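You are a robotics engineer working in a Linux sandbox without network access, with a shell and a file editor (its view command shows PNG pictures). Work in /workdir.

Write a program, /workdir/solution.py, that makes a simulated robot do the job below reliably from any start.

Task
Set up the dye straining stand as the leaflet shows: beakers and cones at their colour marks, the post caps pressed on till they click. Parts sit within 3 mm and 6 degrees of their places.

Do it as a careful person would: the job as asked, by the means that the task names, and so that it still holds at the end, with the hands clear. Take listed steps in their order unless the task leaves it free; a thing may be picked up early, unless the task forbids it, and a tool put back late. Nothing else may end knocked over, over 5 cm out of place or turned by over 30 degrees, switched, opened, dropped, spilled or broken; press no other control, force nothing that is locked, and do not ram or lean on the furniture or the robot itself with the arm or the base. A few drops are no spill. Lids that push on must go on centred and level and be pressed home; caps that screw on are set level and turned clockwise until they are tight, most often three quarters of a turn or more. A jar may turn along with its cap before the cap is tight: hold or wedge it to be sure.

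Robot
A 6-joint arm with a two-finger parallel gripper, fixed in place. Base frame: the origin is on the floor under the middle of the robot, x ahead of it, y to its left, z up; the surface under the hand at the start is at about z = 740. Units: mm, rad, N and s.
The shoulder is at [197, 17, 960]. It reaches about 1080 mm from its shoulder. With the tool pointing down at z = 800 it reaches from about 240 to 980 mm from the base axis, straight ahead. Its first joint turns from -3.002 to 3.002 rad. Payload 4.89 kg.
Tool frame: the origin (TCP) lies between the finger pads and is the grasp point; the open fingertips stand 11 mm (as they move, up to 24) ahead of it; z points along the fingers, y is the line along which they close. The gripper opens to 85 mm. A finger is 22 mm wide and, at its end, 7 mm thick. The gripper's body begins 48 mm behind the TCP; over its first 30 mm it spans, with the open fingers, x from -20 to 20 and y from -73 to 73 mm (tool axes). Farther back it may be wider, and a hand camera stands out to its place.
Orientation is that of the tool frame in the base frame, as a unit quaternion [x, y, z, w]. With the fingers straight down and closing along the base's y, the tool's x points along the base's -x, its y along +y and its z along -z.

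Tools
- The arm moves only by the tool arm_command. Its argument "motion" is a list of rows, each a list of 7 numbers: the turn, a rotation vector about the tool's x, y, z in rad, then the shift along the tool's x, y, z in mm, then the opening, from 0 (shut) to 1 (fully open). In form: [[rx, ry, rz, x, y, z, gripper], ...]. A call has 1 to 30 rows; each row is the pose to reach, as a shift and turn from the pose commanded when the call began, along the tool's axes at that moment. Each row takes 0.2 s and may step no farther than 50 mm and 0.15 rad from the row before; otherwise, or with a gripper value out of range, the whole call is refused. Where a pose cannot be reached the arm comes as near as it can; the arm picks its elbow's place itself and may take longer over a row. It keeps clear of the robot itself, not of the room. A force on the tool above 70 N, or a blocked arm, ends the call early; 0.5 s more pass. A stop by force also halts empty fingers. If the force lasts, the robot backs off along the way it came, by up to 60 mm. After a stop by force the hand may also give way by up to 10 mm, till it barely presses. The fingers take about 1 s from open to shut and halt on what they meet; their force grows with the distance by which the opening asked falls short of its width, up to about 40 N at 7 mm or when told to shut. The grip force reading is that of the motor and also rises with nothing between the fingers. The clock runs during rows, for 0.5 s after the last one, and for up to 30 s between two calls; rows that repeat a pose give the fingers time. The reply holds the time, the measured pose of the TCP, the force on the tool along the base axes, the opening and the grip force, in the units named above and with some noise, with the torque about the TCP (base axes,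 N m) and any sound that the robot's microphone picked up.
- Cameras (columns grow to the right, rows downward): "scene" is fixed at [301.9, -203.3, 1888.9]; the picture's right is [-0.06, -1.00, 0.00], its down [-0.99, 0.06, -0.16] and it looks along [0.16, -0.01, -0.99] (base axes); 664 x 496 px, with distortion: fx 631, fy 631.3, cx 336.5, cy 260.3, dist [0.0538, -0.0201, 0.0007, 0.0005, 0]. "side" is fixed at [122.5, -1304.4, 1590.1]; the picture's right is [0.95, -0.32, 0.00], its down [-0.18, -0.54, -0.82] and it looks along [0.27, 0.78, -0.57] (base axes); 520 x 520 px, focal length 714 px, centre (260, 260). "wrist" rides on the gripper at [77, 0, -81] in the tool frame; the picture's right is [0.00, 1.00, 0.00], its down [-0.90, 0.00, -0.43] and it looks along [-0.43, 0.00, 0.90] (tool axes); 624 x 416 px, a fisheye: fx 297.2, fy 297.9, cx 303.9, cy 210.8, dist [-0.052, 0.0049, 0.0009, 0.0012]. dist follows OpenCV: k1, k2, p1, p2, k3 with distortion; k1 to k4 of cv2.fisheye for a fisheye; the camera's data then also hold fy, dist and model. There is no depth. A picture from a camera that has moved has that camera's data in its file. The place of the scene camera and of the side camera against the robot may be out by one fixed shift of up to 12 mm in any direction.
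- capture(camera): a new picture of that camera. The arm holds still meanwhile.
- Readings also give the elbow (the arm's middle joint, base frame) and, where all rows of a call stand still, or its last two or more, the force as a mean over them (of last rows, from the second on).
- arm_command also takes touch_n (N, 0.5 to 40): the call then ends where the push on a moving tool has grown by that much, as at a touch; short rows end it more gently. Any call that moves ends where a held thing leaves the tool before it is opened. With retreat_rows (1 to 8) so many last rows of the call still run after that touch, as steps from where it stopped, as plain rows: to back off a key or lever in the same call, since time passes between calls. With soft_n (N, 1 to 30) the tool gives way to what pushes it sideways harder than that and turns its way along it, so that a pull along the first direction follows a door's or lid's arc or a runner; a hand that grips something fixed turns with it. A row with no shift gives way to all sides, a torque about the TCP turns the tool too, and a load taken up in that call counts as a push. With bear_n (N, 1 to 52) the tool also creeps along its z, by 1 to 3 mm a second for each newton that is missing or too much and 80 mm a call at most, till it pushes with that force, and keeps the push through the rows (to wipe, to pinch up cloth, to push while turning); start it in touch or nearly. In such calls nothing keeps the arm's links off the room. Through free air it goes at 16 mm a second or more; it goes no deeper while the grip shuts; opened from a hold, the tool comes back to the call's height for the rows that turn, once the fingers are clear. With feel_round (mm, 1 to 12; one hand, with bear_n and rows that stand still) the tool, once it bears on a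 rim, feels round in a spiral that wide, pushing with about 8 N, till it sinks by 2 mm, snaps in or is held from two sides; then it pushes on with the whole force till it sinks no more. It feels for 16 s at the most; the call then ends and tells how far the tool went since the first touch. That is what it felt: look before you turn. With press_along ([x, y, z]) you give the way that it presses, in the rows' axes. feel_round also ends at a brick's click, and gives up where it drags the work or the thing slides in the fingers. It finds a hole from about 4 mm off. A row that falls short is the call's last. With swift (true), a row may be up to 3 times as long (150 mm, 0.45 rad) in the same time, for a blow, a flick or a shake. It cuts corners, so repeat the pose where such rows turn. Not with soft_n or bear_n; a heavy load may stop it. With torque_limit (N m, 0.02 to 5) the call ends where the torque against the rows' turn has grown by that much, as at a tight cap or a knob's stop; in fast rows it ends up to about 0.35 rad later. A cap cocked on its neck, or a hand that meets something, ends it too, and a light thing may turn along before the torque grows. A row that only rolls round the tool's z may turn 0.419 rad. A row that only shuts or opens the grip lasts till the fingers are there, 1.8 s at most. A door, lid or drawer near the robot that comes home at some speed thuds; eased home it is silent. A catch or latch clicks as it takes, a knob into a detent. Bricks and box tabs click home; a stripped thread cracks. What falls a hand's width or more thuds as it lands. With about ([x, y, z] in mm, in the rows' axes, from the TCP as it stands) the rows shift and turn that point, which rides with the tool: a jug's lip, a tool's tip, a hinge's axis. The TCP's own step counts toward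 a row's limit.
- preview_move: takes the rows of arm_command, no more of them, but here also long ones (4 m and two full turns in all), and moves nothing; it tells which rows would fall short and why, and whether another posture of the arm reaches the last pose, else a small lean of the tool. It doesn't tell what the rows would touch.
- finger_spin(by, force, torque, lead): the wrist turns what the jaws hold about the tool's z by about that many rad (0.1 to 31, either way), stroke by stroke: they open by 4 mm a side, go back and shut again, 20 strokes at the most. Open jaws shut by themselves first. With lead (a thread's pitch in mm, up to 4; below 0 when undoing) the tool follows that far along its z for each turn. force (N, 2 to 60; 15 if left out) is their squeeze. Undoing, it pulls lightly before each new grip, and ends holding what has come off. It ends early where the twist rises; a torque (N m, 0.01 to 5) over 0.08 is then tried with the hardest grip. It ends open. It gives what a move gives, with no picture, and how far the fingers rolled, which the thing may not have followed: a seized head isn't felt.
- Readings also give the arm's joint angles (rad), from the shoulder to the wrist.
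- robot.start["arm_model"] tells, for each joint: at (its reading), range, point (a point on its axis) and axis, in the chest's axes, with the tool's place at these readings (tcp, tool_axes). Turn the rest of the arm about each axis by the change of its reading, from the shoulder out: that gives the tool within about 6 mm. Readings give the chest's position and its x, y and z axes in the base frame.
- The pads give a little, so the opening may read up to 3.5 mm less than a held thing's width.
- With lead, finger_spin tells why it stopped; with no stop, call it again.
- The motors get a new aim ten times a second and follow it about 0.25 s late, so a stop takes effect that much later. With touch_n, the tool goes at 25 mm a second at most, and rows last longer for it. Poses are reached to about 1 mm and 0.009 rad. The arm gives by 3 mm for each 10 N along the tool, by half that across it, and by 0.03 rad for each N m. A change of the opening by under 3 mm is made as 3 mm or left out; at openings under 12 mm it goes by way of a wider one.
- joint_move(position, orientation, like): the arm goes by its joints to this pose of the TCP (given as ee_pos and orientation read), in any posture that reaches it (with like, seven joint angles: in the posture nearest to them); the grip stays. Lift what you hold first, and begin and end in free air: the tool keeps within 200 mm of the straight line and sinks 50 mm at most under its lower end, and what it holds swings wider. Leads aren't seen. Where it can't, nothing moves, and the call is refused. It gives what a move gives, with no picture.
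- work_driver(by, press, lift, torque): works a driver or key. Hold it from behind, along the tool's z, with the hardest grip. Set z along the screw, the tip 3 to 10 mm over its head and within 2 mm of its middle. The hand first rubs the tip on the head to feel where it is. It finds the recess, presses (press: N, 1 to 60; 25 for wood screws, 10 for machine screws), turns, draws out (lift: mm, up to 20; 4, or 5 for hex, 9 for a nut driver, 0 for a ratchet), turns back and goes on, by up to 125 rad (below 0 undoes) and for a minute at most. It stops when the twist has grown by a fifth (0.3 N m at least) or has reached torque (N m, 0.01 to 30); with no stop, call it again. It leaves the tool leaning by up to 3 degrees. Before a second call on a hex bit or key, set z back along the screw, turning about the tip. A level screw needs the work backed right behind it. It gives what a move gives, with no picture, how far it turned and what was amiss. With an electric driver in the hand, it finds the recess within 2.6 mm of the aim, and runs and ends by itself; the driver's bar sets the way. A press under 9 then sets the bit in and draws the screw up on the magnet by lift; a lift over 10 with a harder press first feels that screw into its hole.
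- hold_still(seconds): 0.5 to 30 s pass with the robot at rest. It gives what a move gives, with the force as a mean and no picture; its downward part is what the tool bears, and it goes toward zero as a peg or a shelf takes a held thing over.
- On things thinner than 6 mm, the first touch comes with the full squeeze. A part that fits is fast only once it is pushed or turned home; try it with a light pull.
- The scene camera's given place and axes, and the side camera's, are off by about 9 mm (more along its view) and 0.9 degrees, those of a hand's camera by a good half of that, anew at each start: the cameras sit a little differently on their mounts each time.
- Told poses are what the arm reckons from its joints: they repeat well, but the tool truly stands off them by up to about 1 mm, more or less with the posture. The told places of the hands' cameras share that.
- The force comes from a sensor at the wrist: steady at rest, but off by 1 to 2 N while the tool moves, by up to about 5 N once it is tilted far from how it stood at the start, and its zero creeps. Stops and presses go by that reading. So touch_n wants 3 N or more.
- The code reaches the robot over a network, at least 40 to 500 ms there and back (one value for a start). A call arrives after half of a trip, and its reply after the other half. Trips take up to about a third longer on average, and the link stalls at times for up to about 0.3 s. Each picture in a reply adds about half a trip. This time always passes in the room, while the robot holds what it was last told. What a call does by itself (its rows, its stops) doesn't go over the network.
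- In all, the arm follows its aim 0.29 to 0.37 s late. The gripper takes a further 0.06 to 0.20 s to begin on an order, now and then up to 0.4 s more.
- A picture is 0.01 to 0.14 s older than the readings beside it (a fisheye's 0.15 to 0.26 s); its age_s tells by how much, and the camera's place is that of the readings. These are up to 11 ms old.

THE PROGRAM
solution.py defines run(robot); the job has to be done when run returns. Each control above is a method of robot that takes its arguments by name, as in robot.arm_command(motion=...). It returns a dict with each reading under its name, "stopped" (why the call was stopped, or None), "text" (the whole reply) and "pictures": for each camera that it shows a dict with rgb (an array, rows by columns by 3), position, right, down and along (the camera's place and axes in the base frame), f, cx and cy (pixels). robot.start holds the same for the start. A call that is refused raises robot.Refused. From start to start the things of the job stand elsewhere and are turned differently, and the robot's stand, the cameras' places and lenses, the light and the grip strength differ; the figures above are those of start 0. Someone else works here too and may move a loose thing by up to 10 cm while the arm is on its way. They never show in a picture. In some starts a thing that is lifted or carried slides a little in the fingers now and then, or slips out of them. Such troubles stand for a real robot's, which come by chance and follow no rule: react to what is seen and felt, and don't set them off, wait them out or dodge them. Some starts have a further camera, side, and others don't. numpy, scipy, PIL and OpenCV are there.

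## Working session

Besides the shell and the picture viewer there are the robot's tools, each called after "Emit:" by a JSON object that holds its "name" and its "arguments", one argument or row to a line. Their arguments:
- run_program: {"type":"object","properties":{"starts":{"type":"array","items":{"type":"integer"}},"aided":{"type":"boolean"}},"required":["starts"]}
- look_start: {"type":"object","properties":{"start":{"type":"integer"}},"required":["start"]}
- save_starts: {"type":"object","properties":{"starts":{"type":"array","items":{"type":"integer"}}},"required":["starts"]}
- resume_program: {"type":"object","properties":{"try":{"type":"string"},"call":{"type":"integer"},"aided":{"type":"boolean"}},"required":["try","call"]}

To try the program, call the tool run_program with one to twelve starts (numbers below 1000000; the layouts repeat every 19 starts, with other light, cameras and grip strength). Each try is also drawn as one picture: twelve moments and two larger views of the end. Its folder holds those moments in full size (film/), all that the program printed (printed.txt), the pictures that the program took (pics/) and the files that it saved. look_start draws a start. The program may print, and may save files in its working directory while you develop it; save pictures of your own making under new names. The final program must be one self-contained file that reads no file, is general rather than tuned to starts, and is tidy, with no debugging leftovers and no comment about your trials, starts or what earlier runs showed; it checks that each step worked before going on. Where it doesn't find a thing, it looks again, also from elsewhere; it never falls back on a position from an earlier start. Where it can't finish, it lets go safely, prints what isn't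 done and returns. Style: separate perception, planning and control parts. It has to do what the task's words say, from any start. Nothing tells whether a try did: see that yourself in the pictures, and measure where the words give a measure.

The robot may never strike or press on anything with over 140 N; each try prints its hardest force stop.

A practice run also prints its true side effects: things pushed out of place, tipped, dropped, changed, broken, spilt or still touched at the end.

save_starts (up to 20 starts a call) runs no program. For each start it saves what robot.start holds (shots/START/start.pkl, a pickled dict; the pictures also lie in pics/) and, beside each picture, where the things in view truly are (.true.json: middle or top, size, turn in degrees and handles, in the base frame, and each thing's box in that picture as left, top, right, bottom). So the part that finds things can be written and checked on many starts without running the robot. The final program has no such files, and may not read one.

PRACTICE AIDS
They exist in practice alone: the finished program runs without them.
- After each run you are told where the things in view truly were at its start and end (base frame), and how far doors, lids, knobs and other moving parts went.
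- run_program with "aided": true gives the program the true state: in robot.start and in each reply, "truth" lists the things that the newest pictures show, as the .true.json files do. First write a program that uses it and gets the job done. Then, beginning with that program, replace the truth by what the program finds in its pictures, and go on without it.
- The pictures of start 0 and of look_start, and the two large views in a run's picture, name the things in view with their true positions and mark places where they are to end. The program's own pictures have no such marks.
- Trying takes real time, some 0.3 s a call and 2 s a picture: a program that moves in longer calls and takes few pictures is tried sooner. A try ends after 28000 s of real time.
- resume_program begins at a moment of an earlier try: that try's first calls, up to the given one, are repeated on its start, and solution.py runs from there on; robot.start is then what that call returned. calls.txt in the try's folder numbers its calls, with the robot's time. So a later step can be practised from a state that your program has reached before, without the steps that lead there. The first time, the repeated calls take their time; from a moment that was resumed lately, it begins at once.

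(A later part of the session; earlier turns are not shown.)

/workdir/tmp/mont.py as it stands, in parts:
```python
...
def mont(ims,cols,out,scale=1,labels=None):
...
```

View /workdir/tmp/a.png

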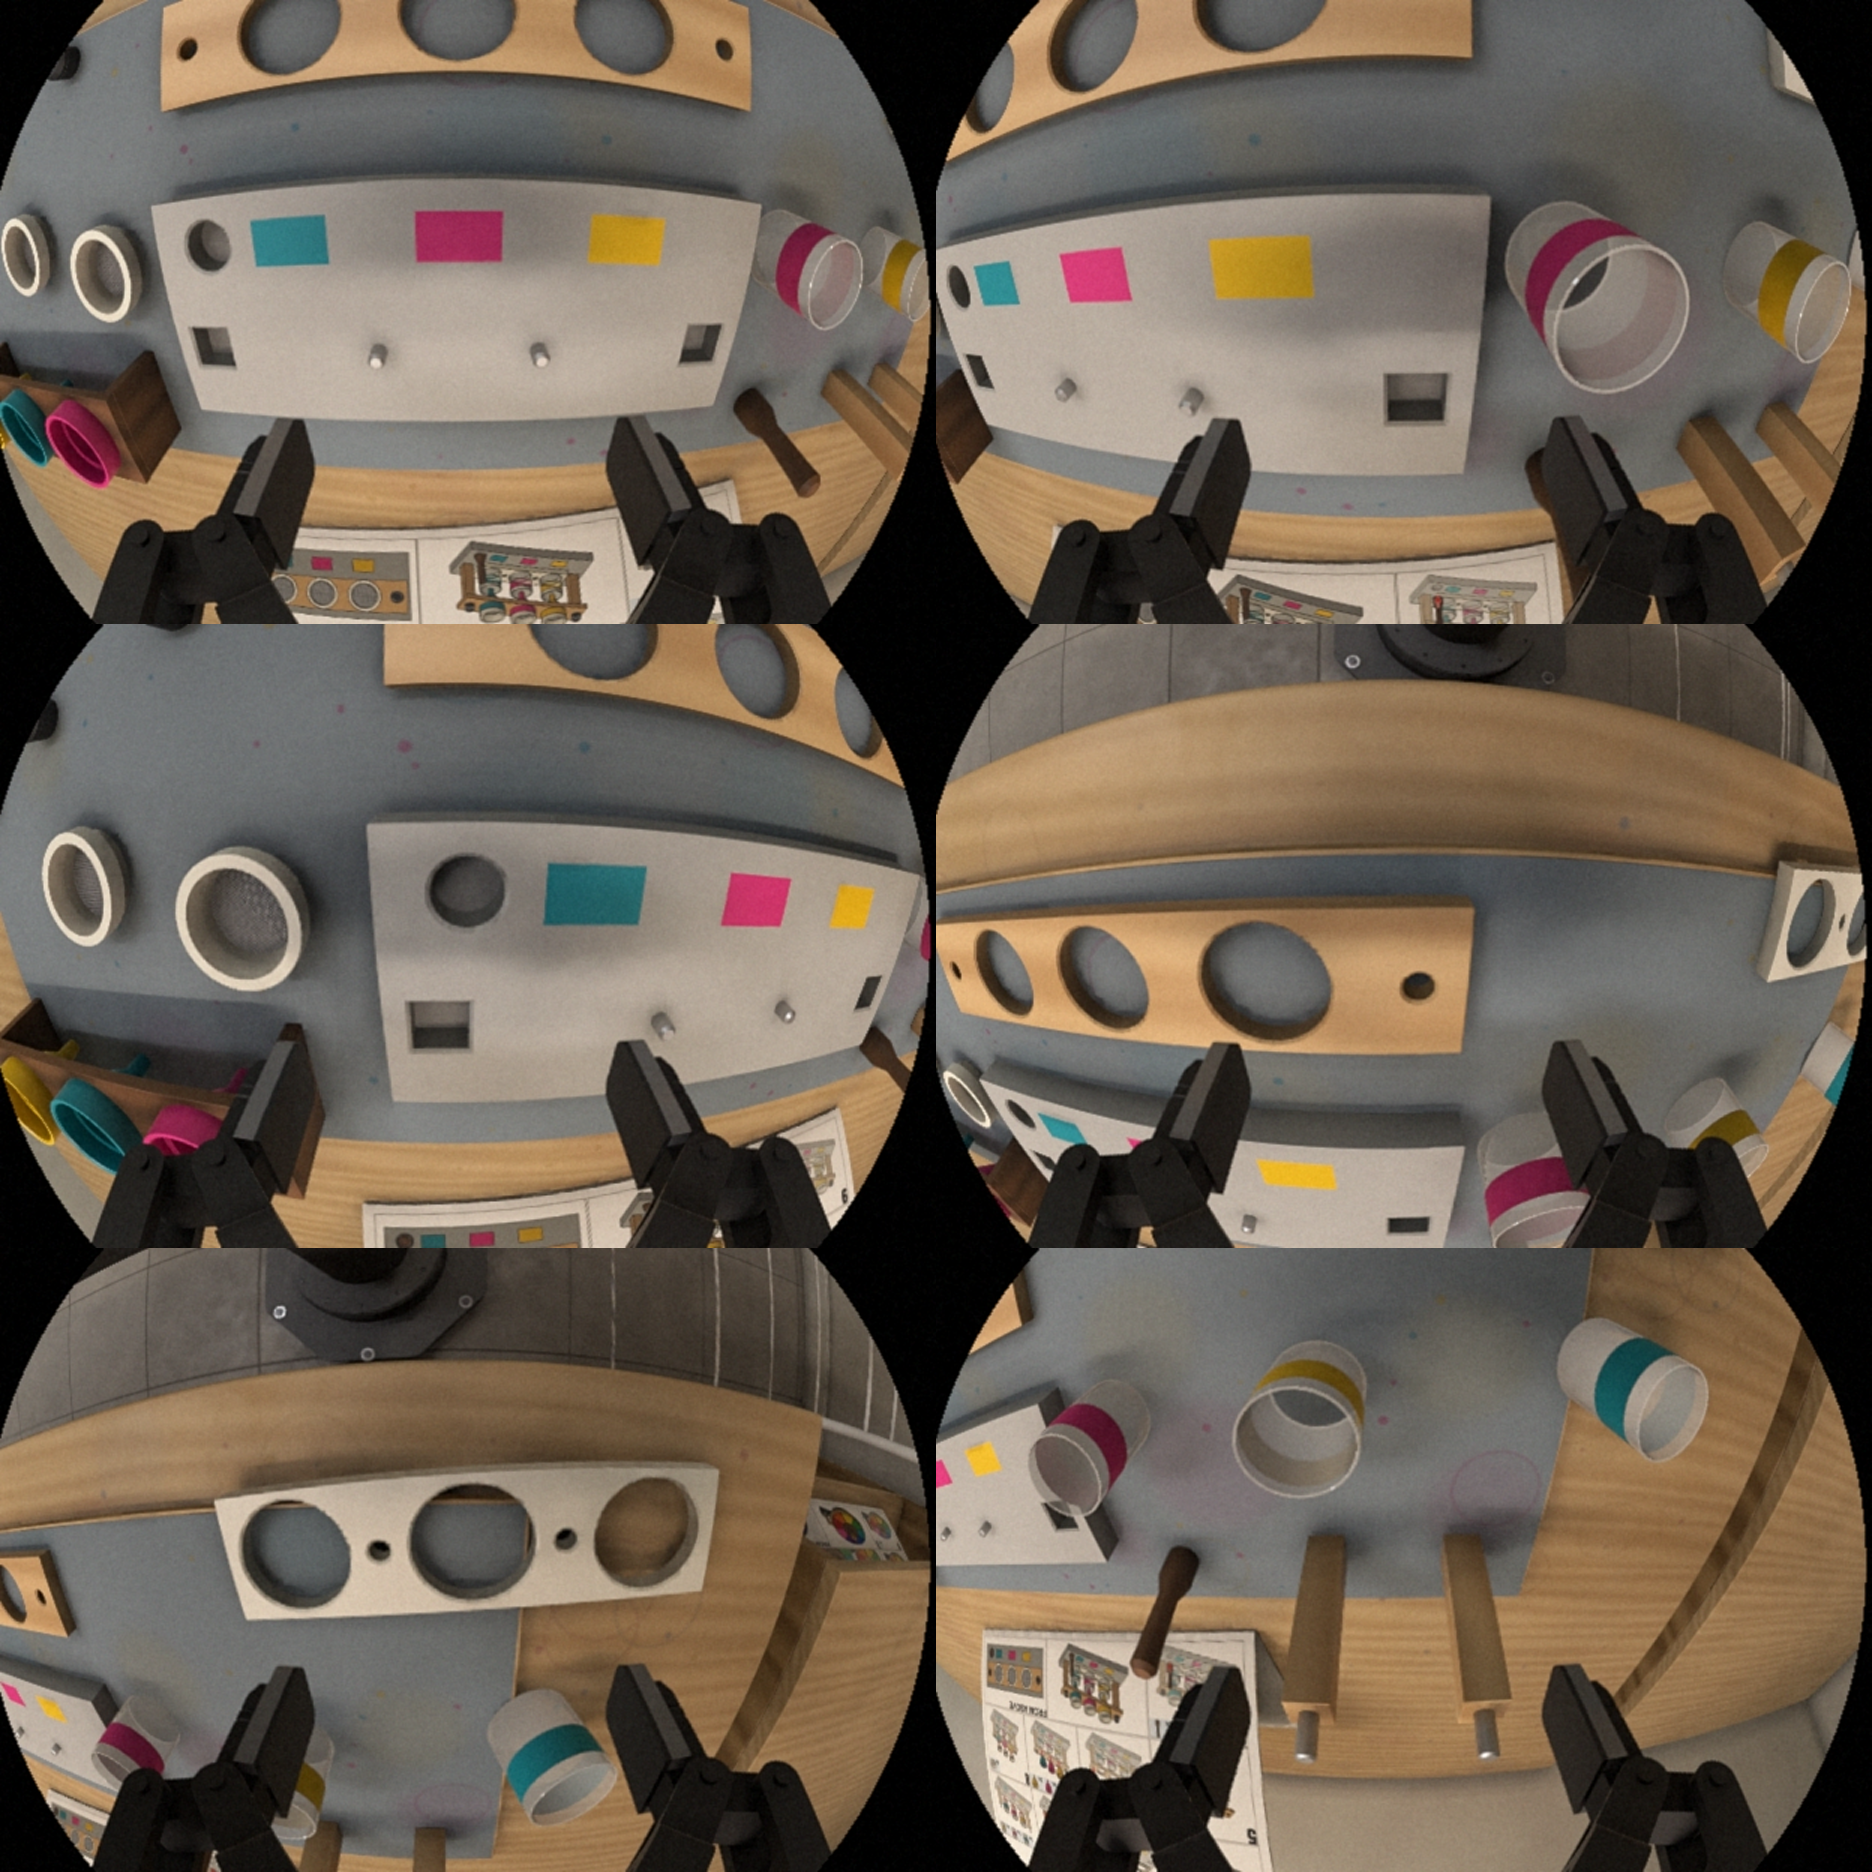

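View /workdir/tmp/b.png

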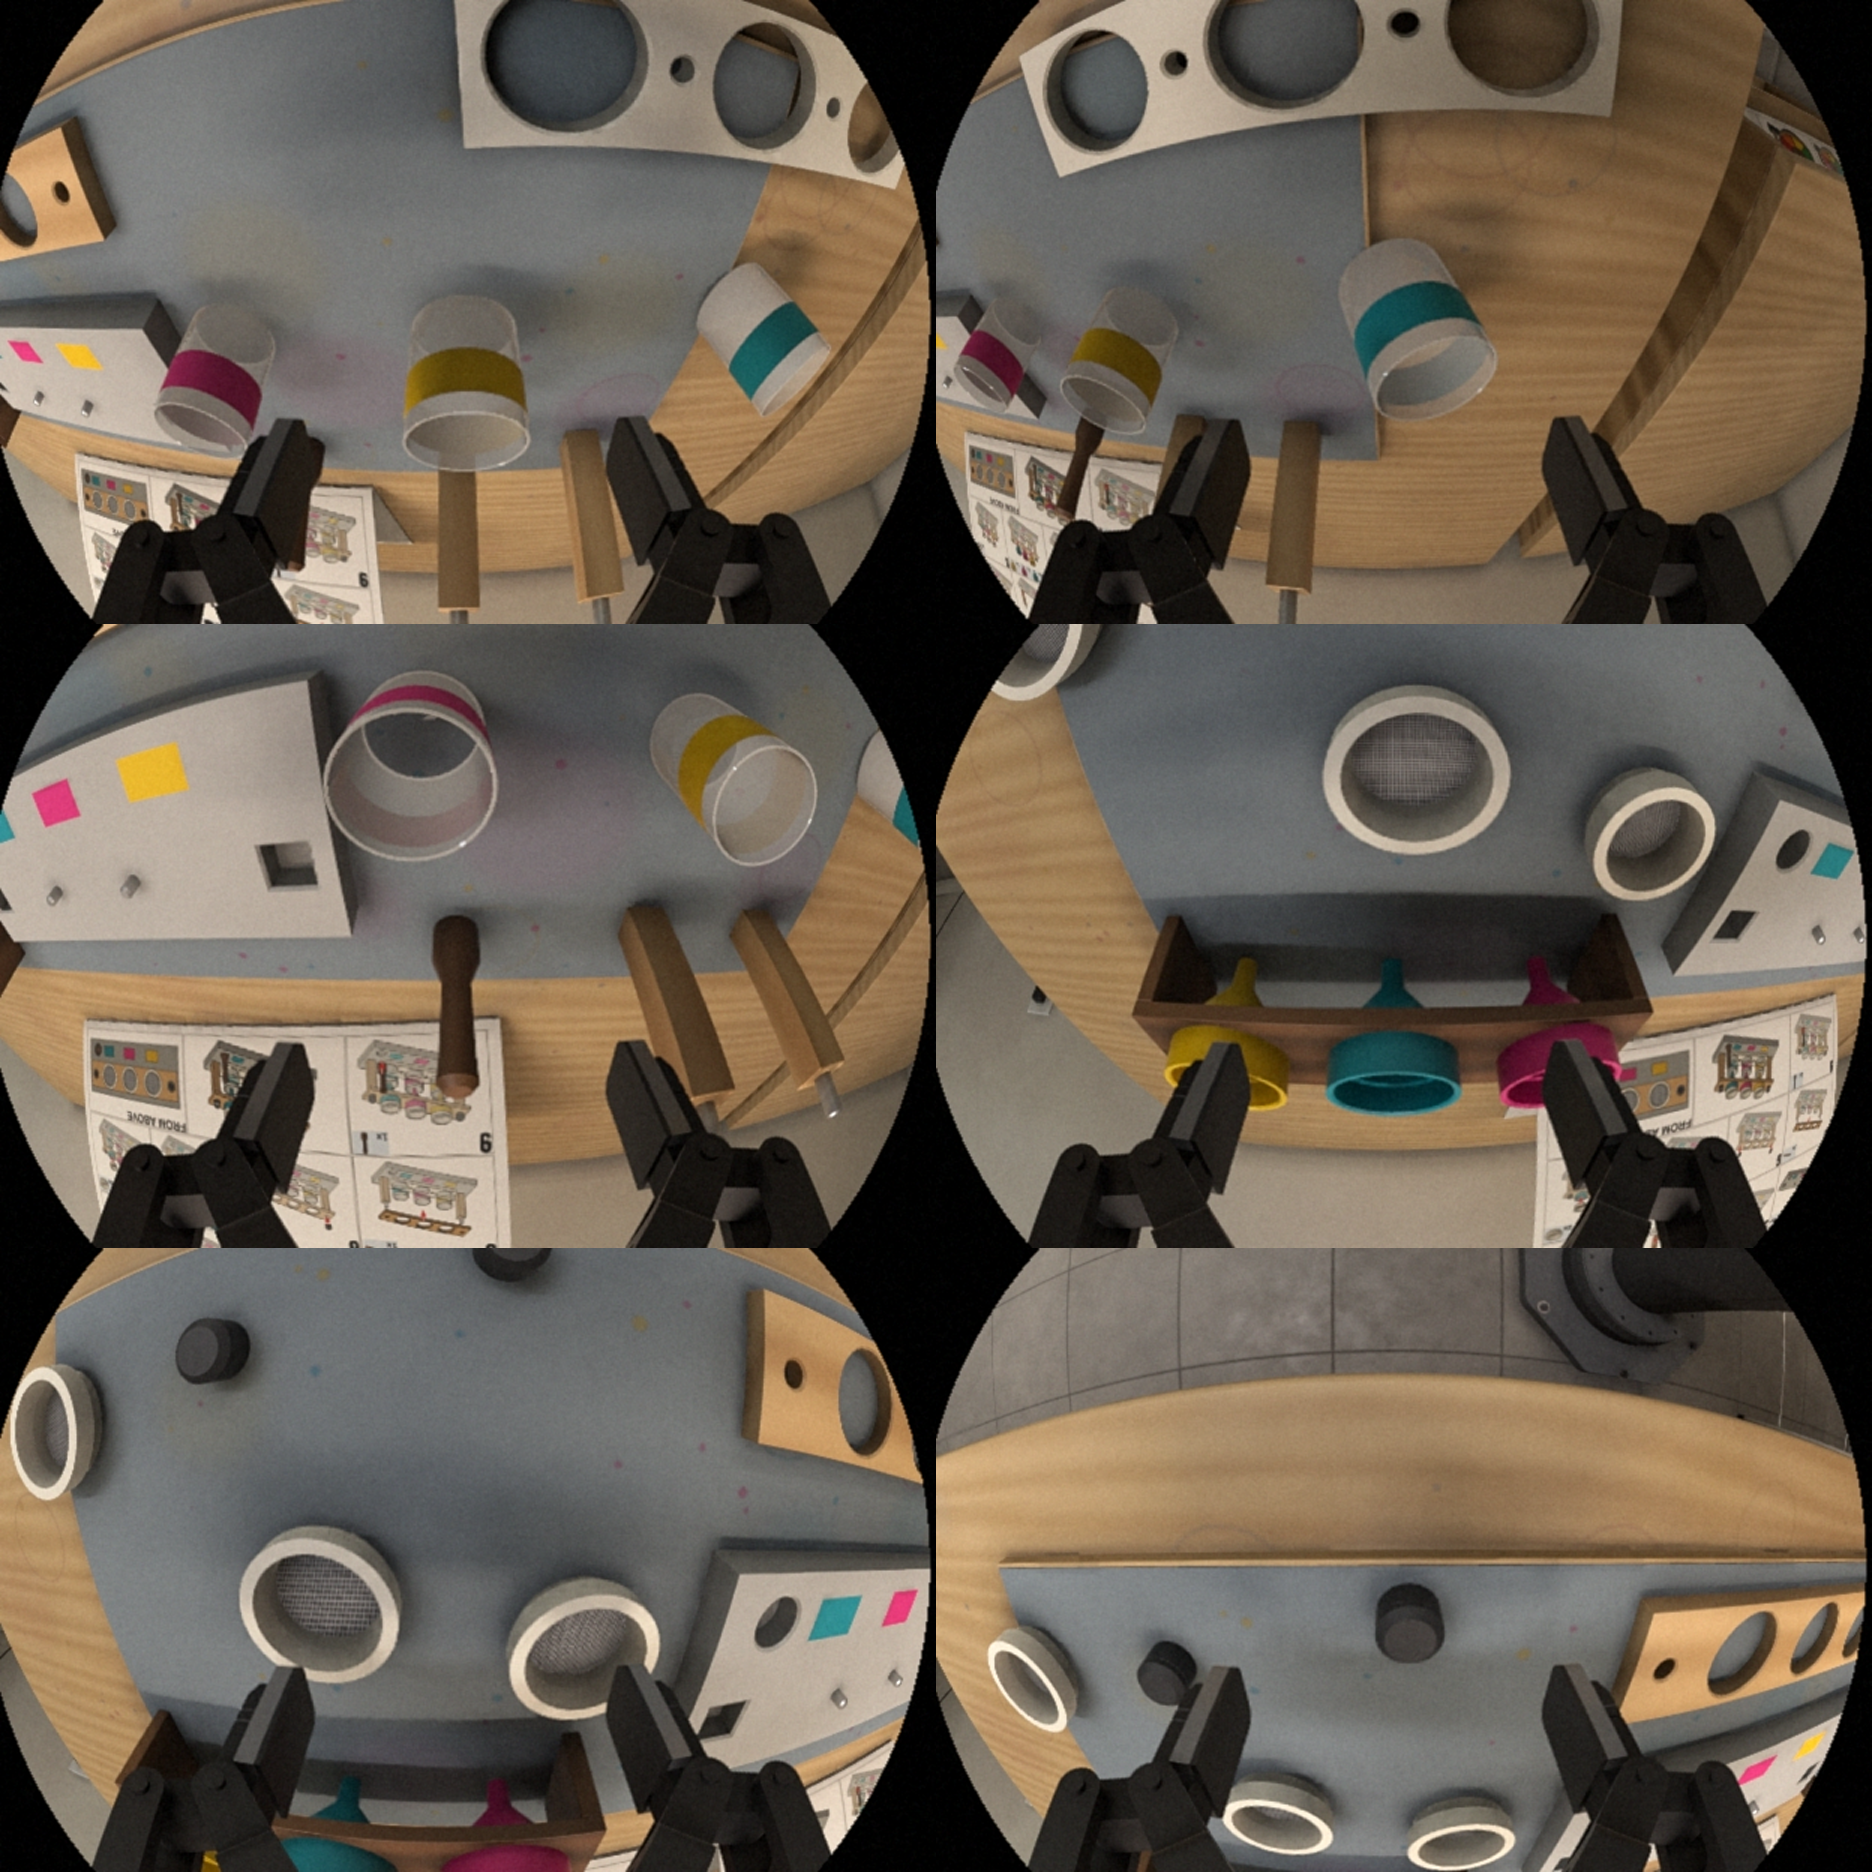

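View /workdir/tmp/c.png

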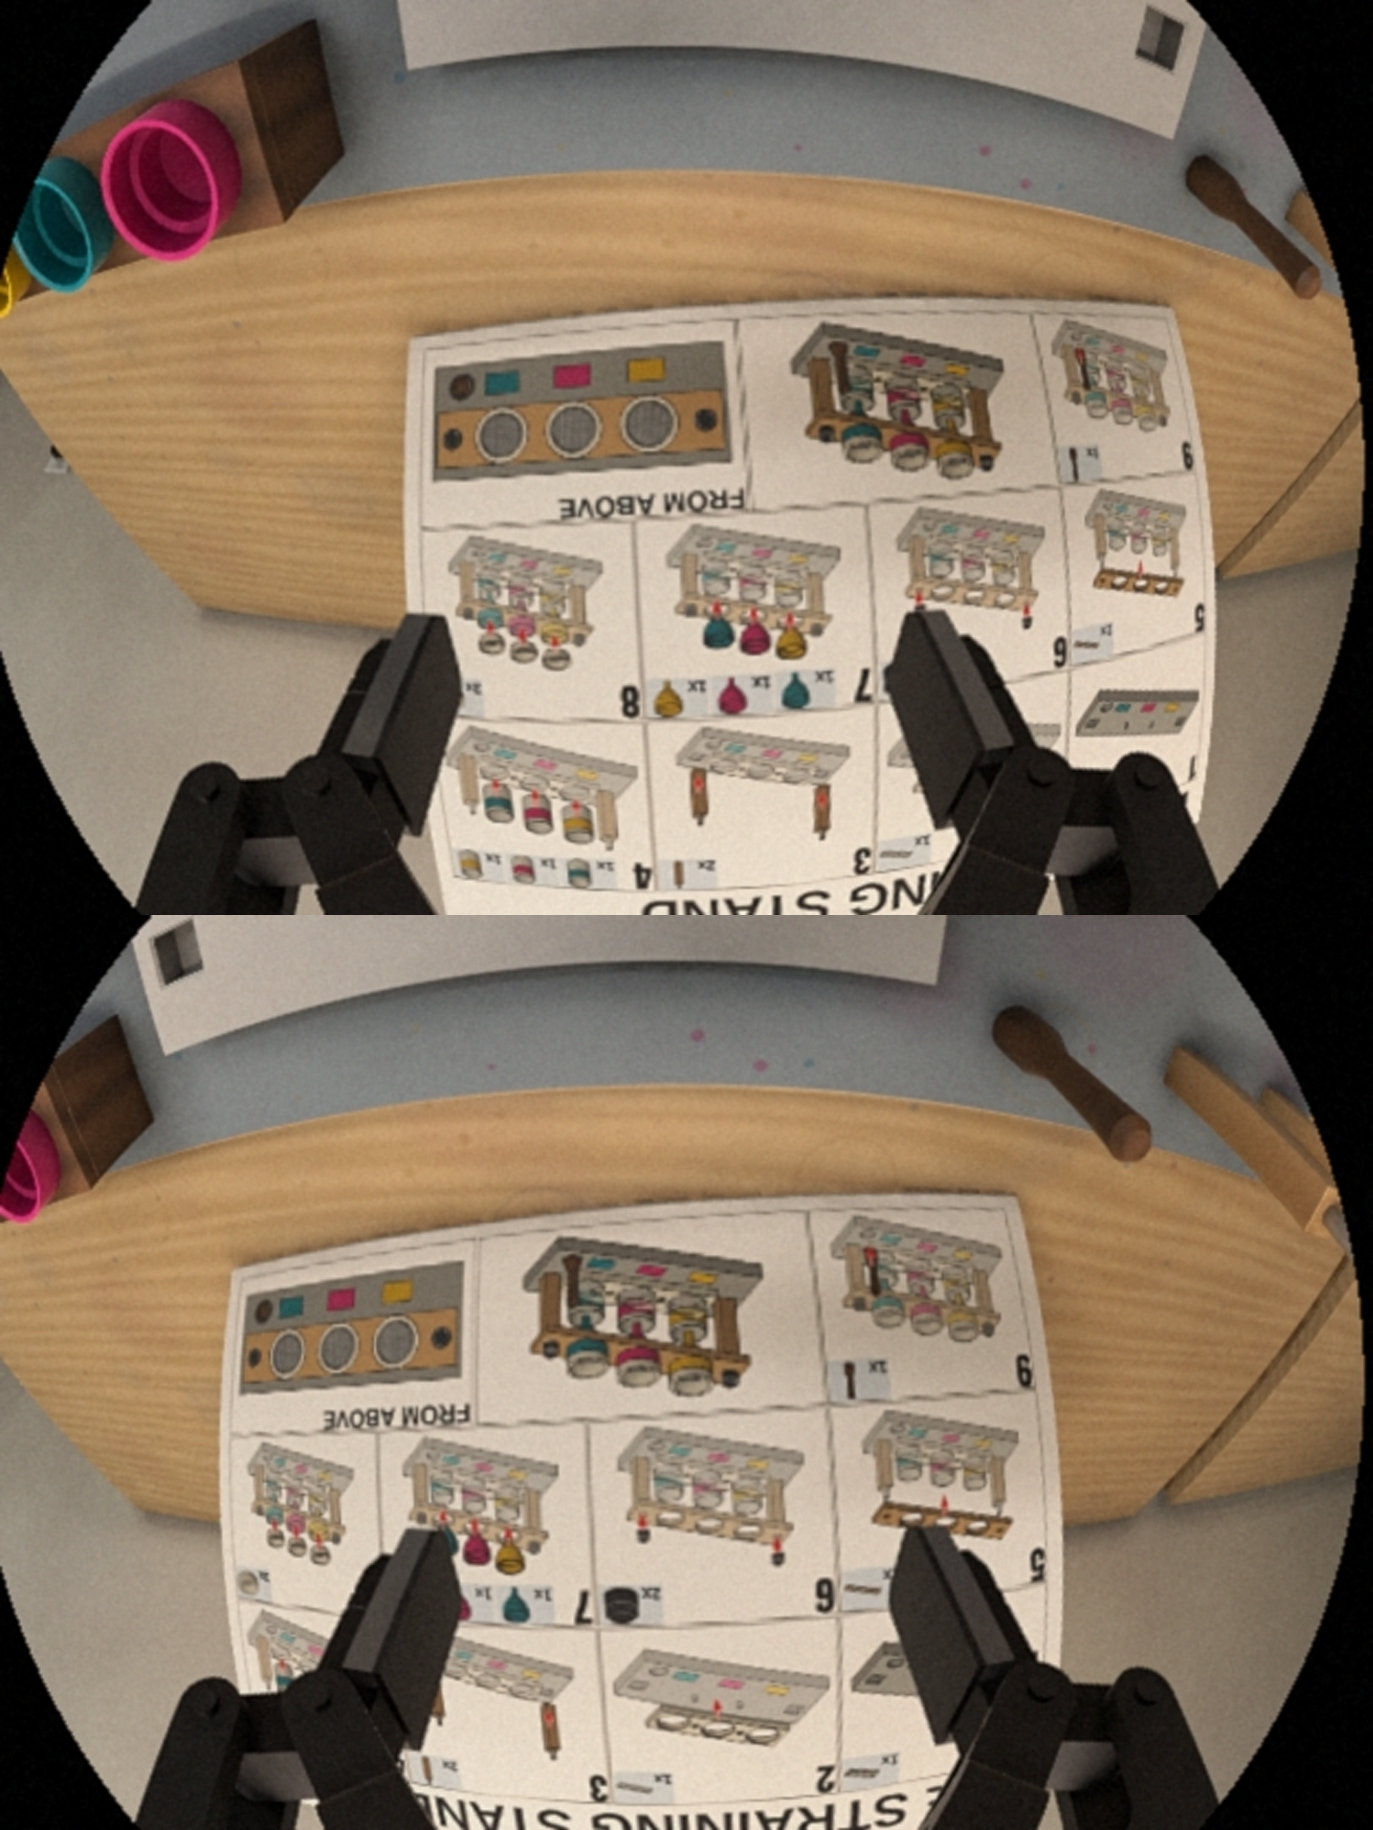

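```bash
cd /workdir; cat > tmp/q.py <<'E'
import sys;sys.path.insert(0,'tmp');from mont import *;import pickle,json
from scipy.spatial.transform import Rotation as Ro
np.set_printoptions(precision=4,suppress=True,linewidth=160)
L=pickle.load(open('runs/004_start0/log.pkl','rb'))
cmd=[([400,-450,1060],0)]+[(p,t) for p,_,t in [([480,-240,1000],0,0),([480,-240,870],0,0),([480,-120,830],0,0),([480,-360,830],0,0),([350,-240,860],0,0),([350,-120,810],0,0),([330,160,840],0,0),
        ([450,60,930],0,0),([470,100,900],0,-20),([400,60,840],0,-20),([400,200,850],0,-20),([500,-40,870],0,-20),([549,-544,900],0,0),([480,-544,850],0,-25),([445,-490,810],0,0),([325,-480,800],0,0),([560,-240,1000],0,-25),([600,-300,950],0,-25),([600,-180,950],0,-25)]]
for o,(p,t) in zip(L,cmd):
    w=o['pictures']['wrist']; R=(Ro.from_quat([0,1,0,0])*Ro.from_euler('y',t,degrees=True)).as_matrix()
    print(p,t,(R.T@(w['position']-p)).round(1),R.T@w['right'],R.T@w['along'],w['age_s'])
print(L[0]['taken'], L[0]['truth'][0], len(L[16]['truth']),[t['name'] for t in L[16]['truth']])
ims=[]
for i in (0,5,7,8,12,18):
    s=pickle.load(open(f'shots/{i}/start.pkl','rb')); c=s['pictures']['side']; d=np.array(s['ee_pos'])+[-20,0,90]-c['position']
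    u=c['cx']+c['f']*d@c['right']/(d@c['along']); v=c['cy']+c['f']*d@c['down']/(d@c['along'])
    ims.append(cv2.getRectSubPix(np.ascontiguousarray(c['rgb'][...,::-1]),(260,260),(float(np.clip(u,130,390)),float(np.clip(v,130,390)))))
mont(ims,3,'tmp/a.png',1.8)
E
python3 tmp/q.py
```

```text
[400, -450, 1060] 0 [ 76.1   0.5 -81.1] [0.0013 1.     0.0012] [-0.4301 -0.0005  0.9028] 0.195
[480, -240, 1000] 0 [ 76.4   0.6 -81.5] [0.0018 1.     0.0003] [-0.431   0.0004  0.9023] 0.192
[480, -240, 870] 0 [ 76.2   0.2 -81.8] [0.0013 1.     0.0003] [-0.431   0.0003  0.9024] 0.187
[480, -120, 830] 0 [ 75.7   0.4 -81.4] [0.0017 1.     0.0009] [-0.4312  0.      0.9023] 0.206
[480, -360, 830] 0 [ 76.2   0.1 -81.4] [0.0015 1.     0.0007] [-0.4308  0.      0.9025] 0.187
[350, -240, 860] 0 [ 75.9   0.4 -81. ] [0.0015 1.     0.0003] [-0.4303  0.0004  0.9027] 0.217
[350, -120, 810] 0 [ 76.3   0.6 -81.2] [0.0015 1.     0.0012] [-0.4309 -0.0005  0.9025] 0.189
[330, 160, 840] 0 [ 76.    0.3 -81.4] [ 0.0016  1.     -0.0008] [-0.4308  0.0014  0.9024] 0.185
[450, 60, 930] 0 [ 75.9   0.5 -81.7] [ 0.0018  1.     -0.0004] [-0.4311  0.0011  0.9023] 0.192
[470, 100, 900] -20 [ 75.6   0.1 -81.4] [-0.001   1.     -0.0003] [-0.429  -0.0001  0.9033] 0.187
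[400, 60, 840] -20 [ 75.6   1.  -81.2] [-0.0011  1.     -0.0003] [-0.4297 -0.0002  0.903 ] 0.193
[400, 200, 850] -20 [ 75.4   0.6 -81.3] [-0.0015  1.     -0.0005] [-0.4286 -0.0001  0.9035] 0.199
[500, -40, 870] -20 [ 75.3   1.  -81.4] [-0.0008  1.      0.0003] [-0.4285 -0.0006  0.9035] 0.185
[549, -544, 900] 0 [ 75.9   0.2 -81.6] [0.0024 1.     0.0022] [-0.4278 -0.001   0.9039] 0.191
[480, -544, 850] -25 [ 77.2   0.3 -80.7] [ 0.0019  1.     -0.0007] [-0.4319  0.0014  0.902 ] 0.196
[445, -490, 810] 0 [ 76.5   0.7 -82.3] [-0.0003  1.      0.0025] [-0.4292 -0.0024  0.9032] 0.192
[325, -480, 800] 0 [ 75.9   1.1 -81.2] [0.     1.     0.0029] [-0.4296 -0.0026  0.903 ] 0.187
[560, -240, 1000] -25 [ 76.5   0.2 -80.8] [ 0.0018  1.     -0.0021] [-0.4322  0.0027  0.9017] 0.206
[600, -300, 950] -25 [ 76.6   0.  -80.4] [ 0.0013  1.     -0.0024] [-0.4318  0.0026  0.902 ] 0.192
[600, -180, 950] -25 [ 76.8  -0.2 -81.3] [ 0.0016  1.     -0.0013] [-0.4325  0.0019  0.9016] 0.187
 {'name': 'stand base', 'centre': [483.0, -240.0, 765.0], 'size': [300.0, 120.0, 33.0], 'yaw': -90.0, 'tilt': 0, 'foot_top_z': [749.0, 782.0]} 16 ['stand base', 'well plate', 'bridge', 'square post', 'square post', 'yellow beaker', 'yellow filter cone', 'mesh sieve', 'pink beaker', 'pink filter cone', 'mesh sieve', 'teal beaker', 'teal filter cone', 'mesh sieve', 'pestle', 'post cap']
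```

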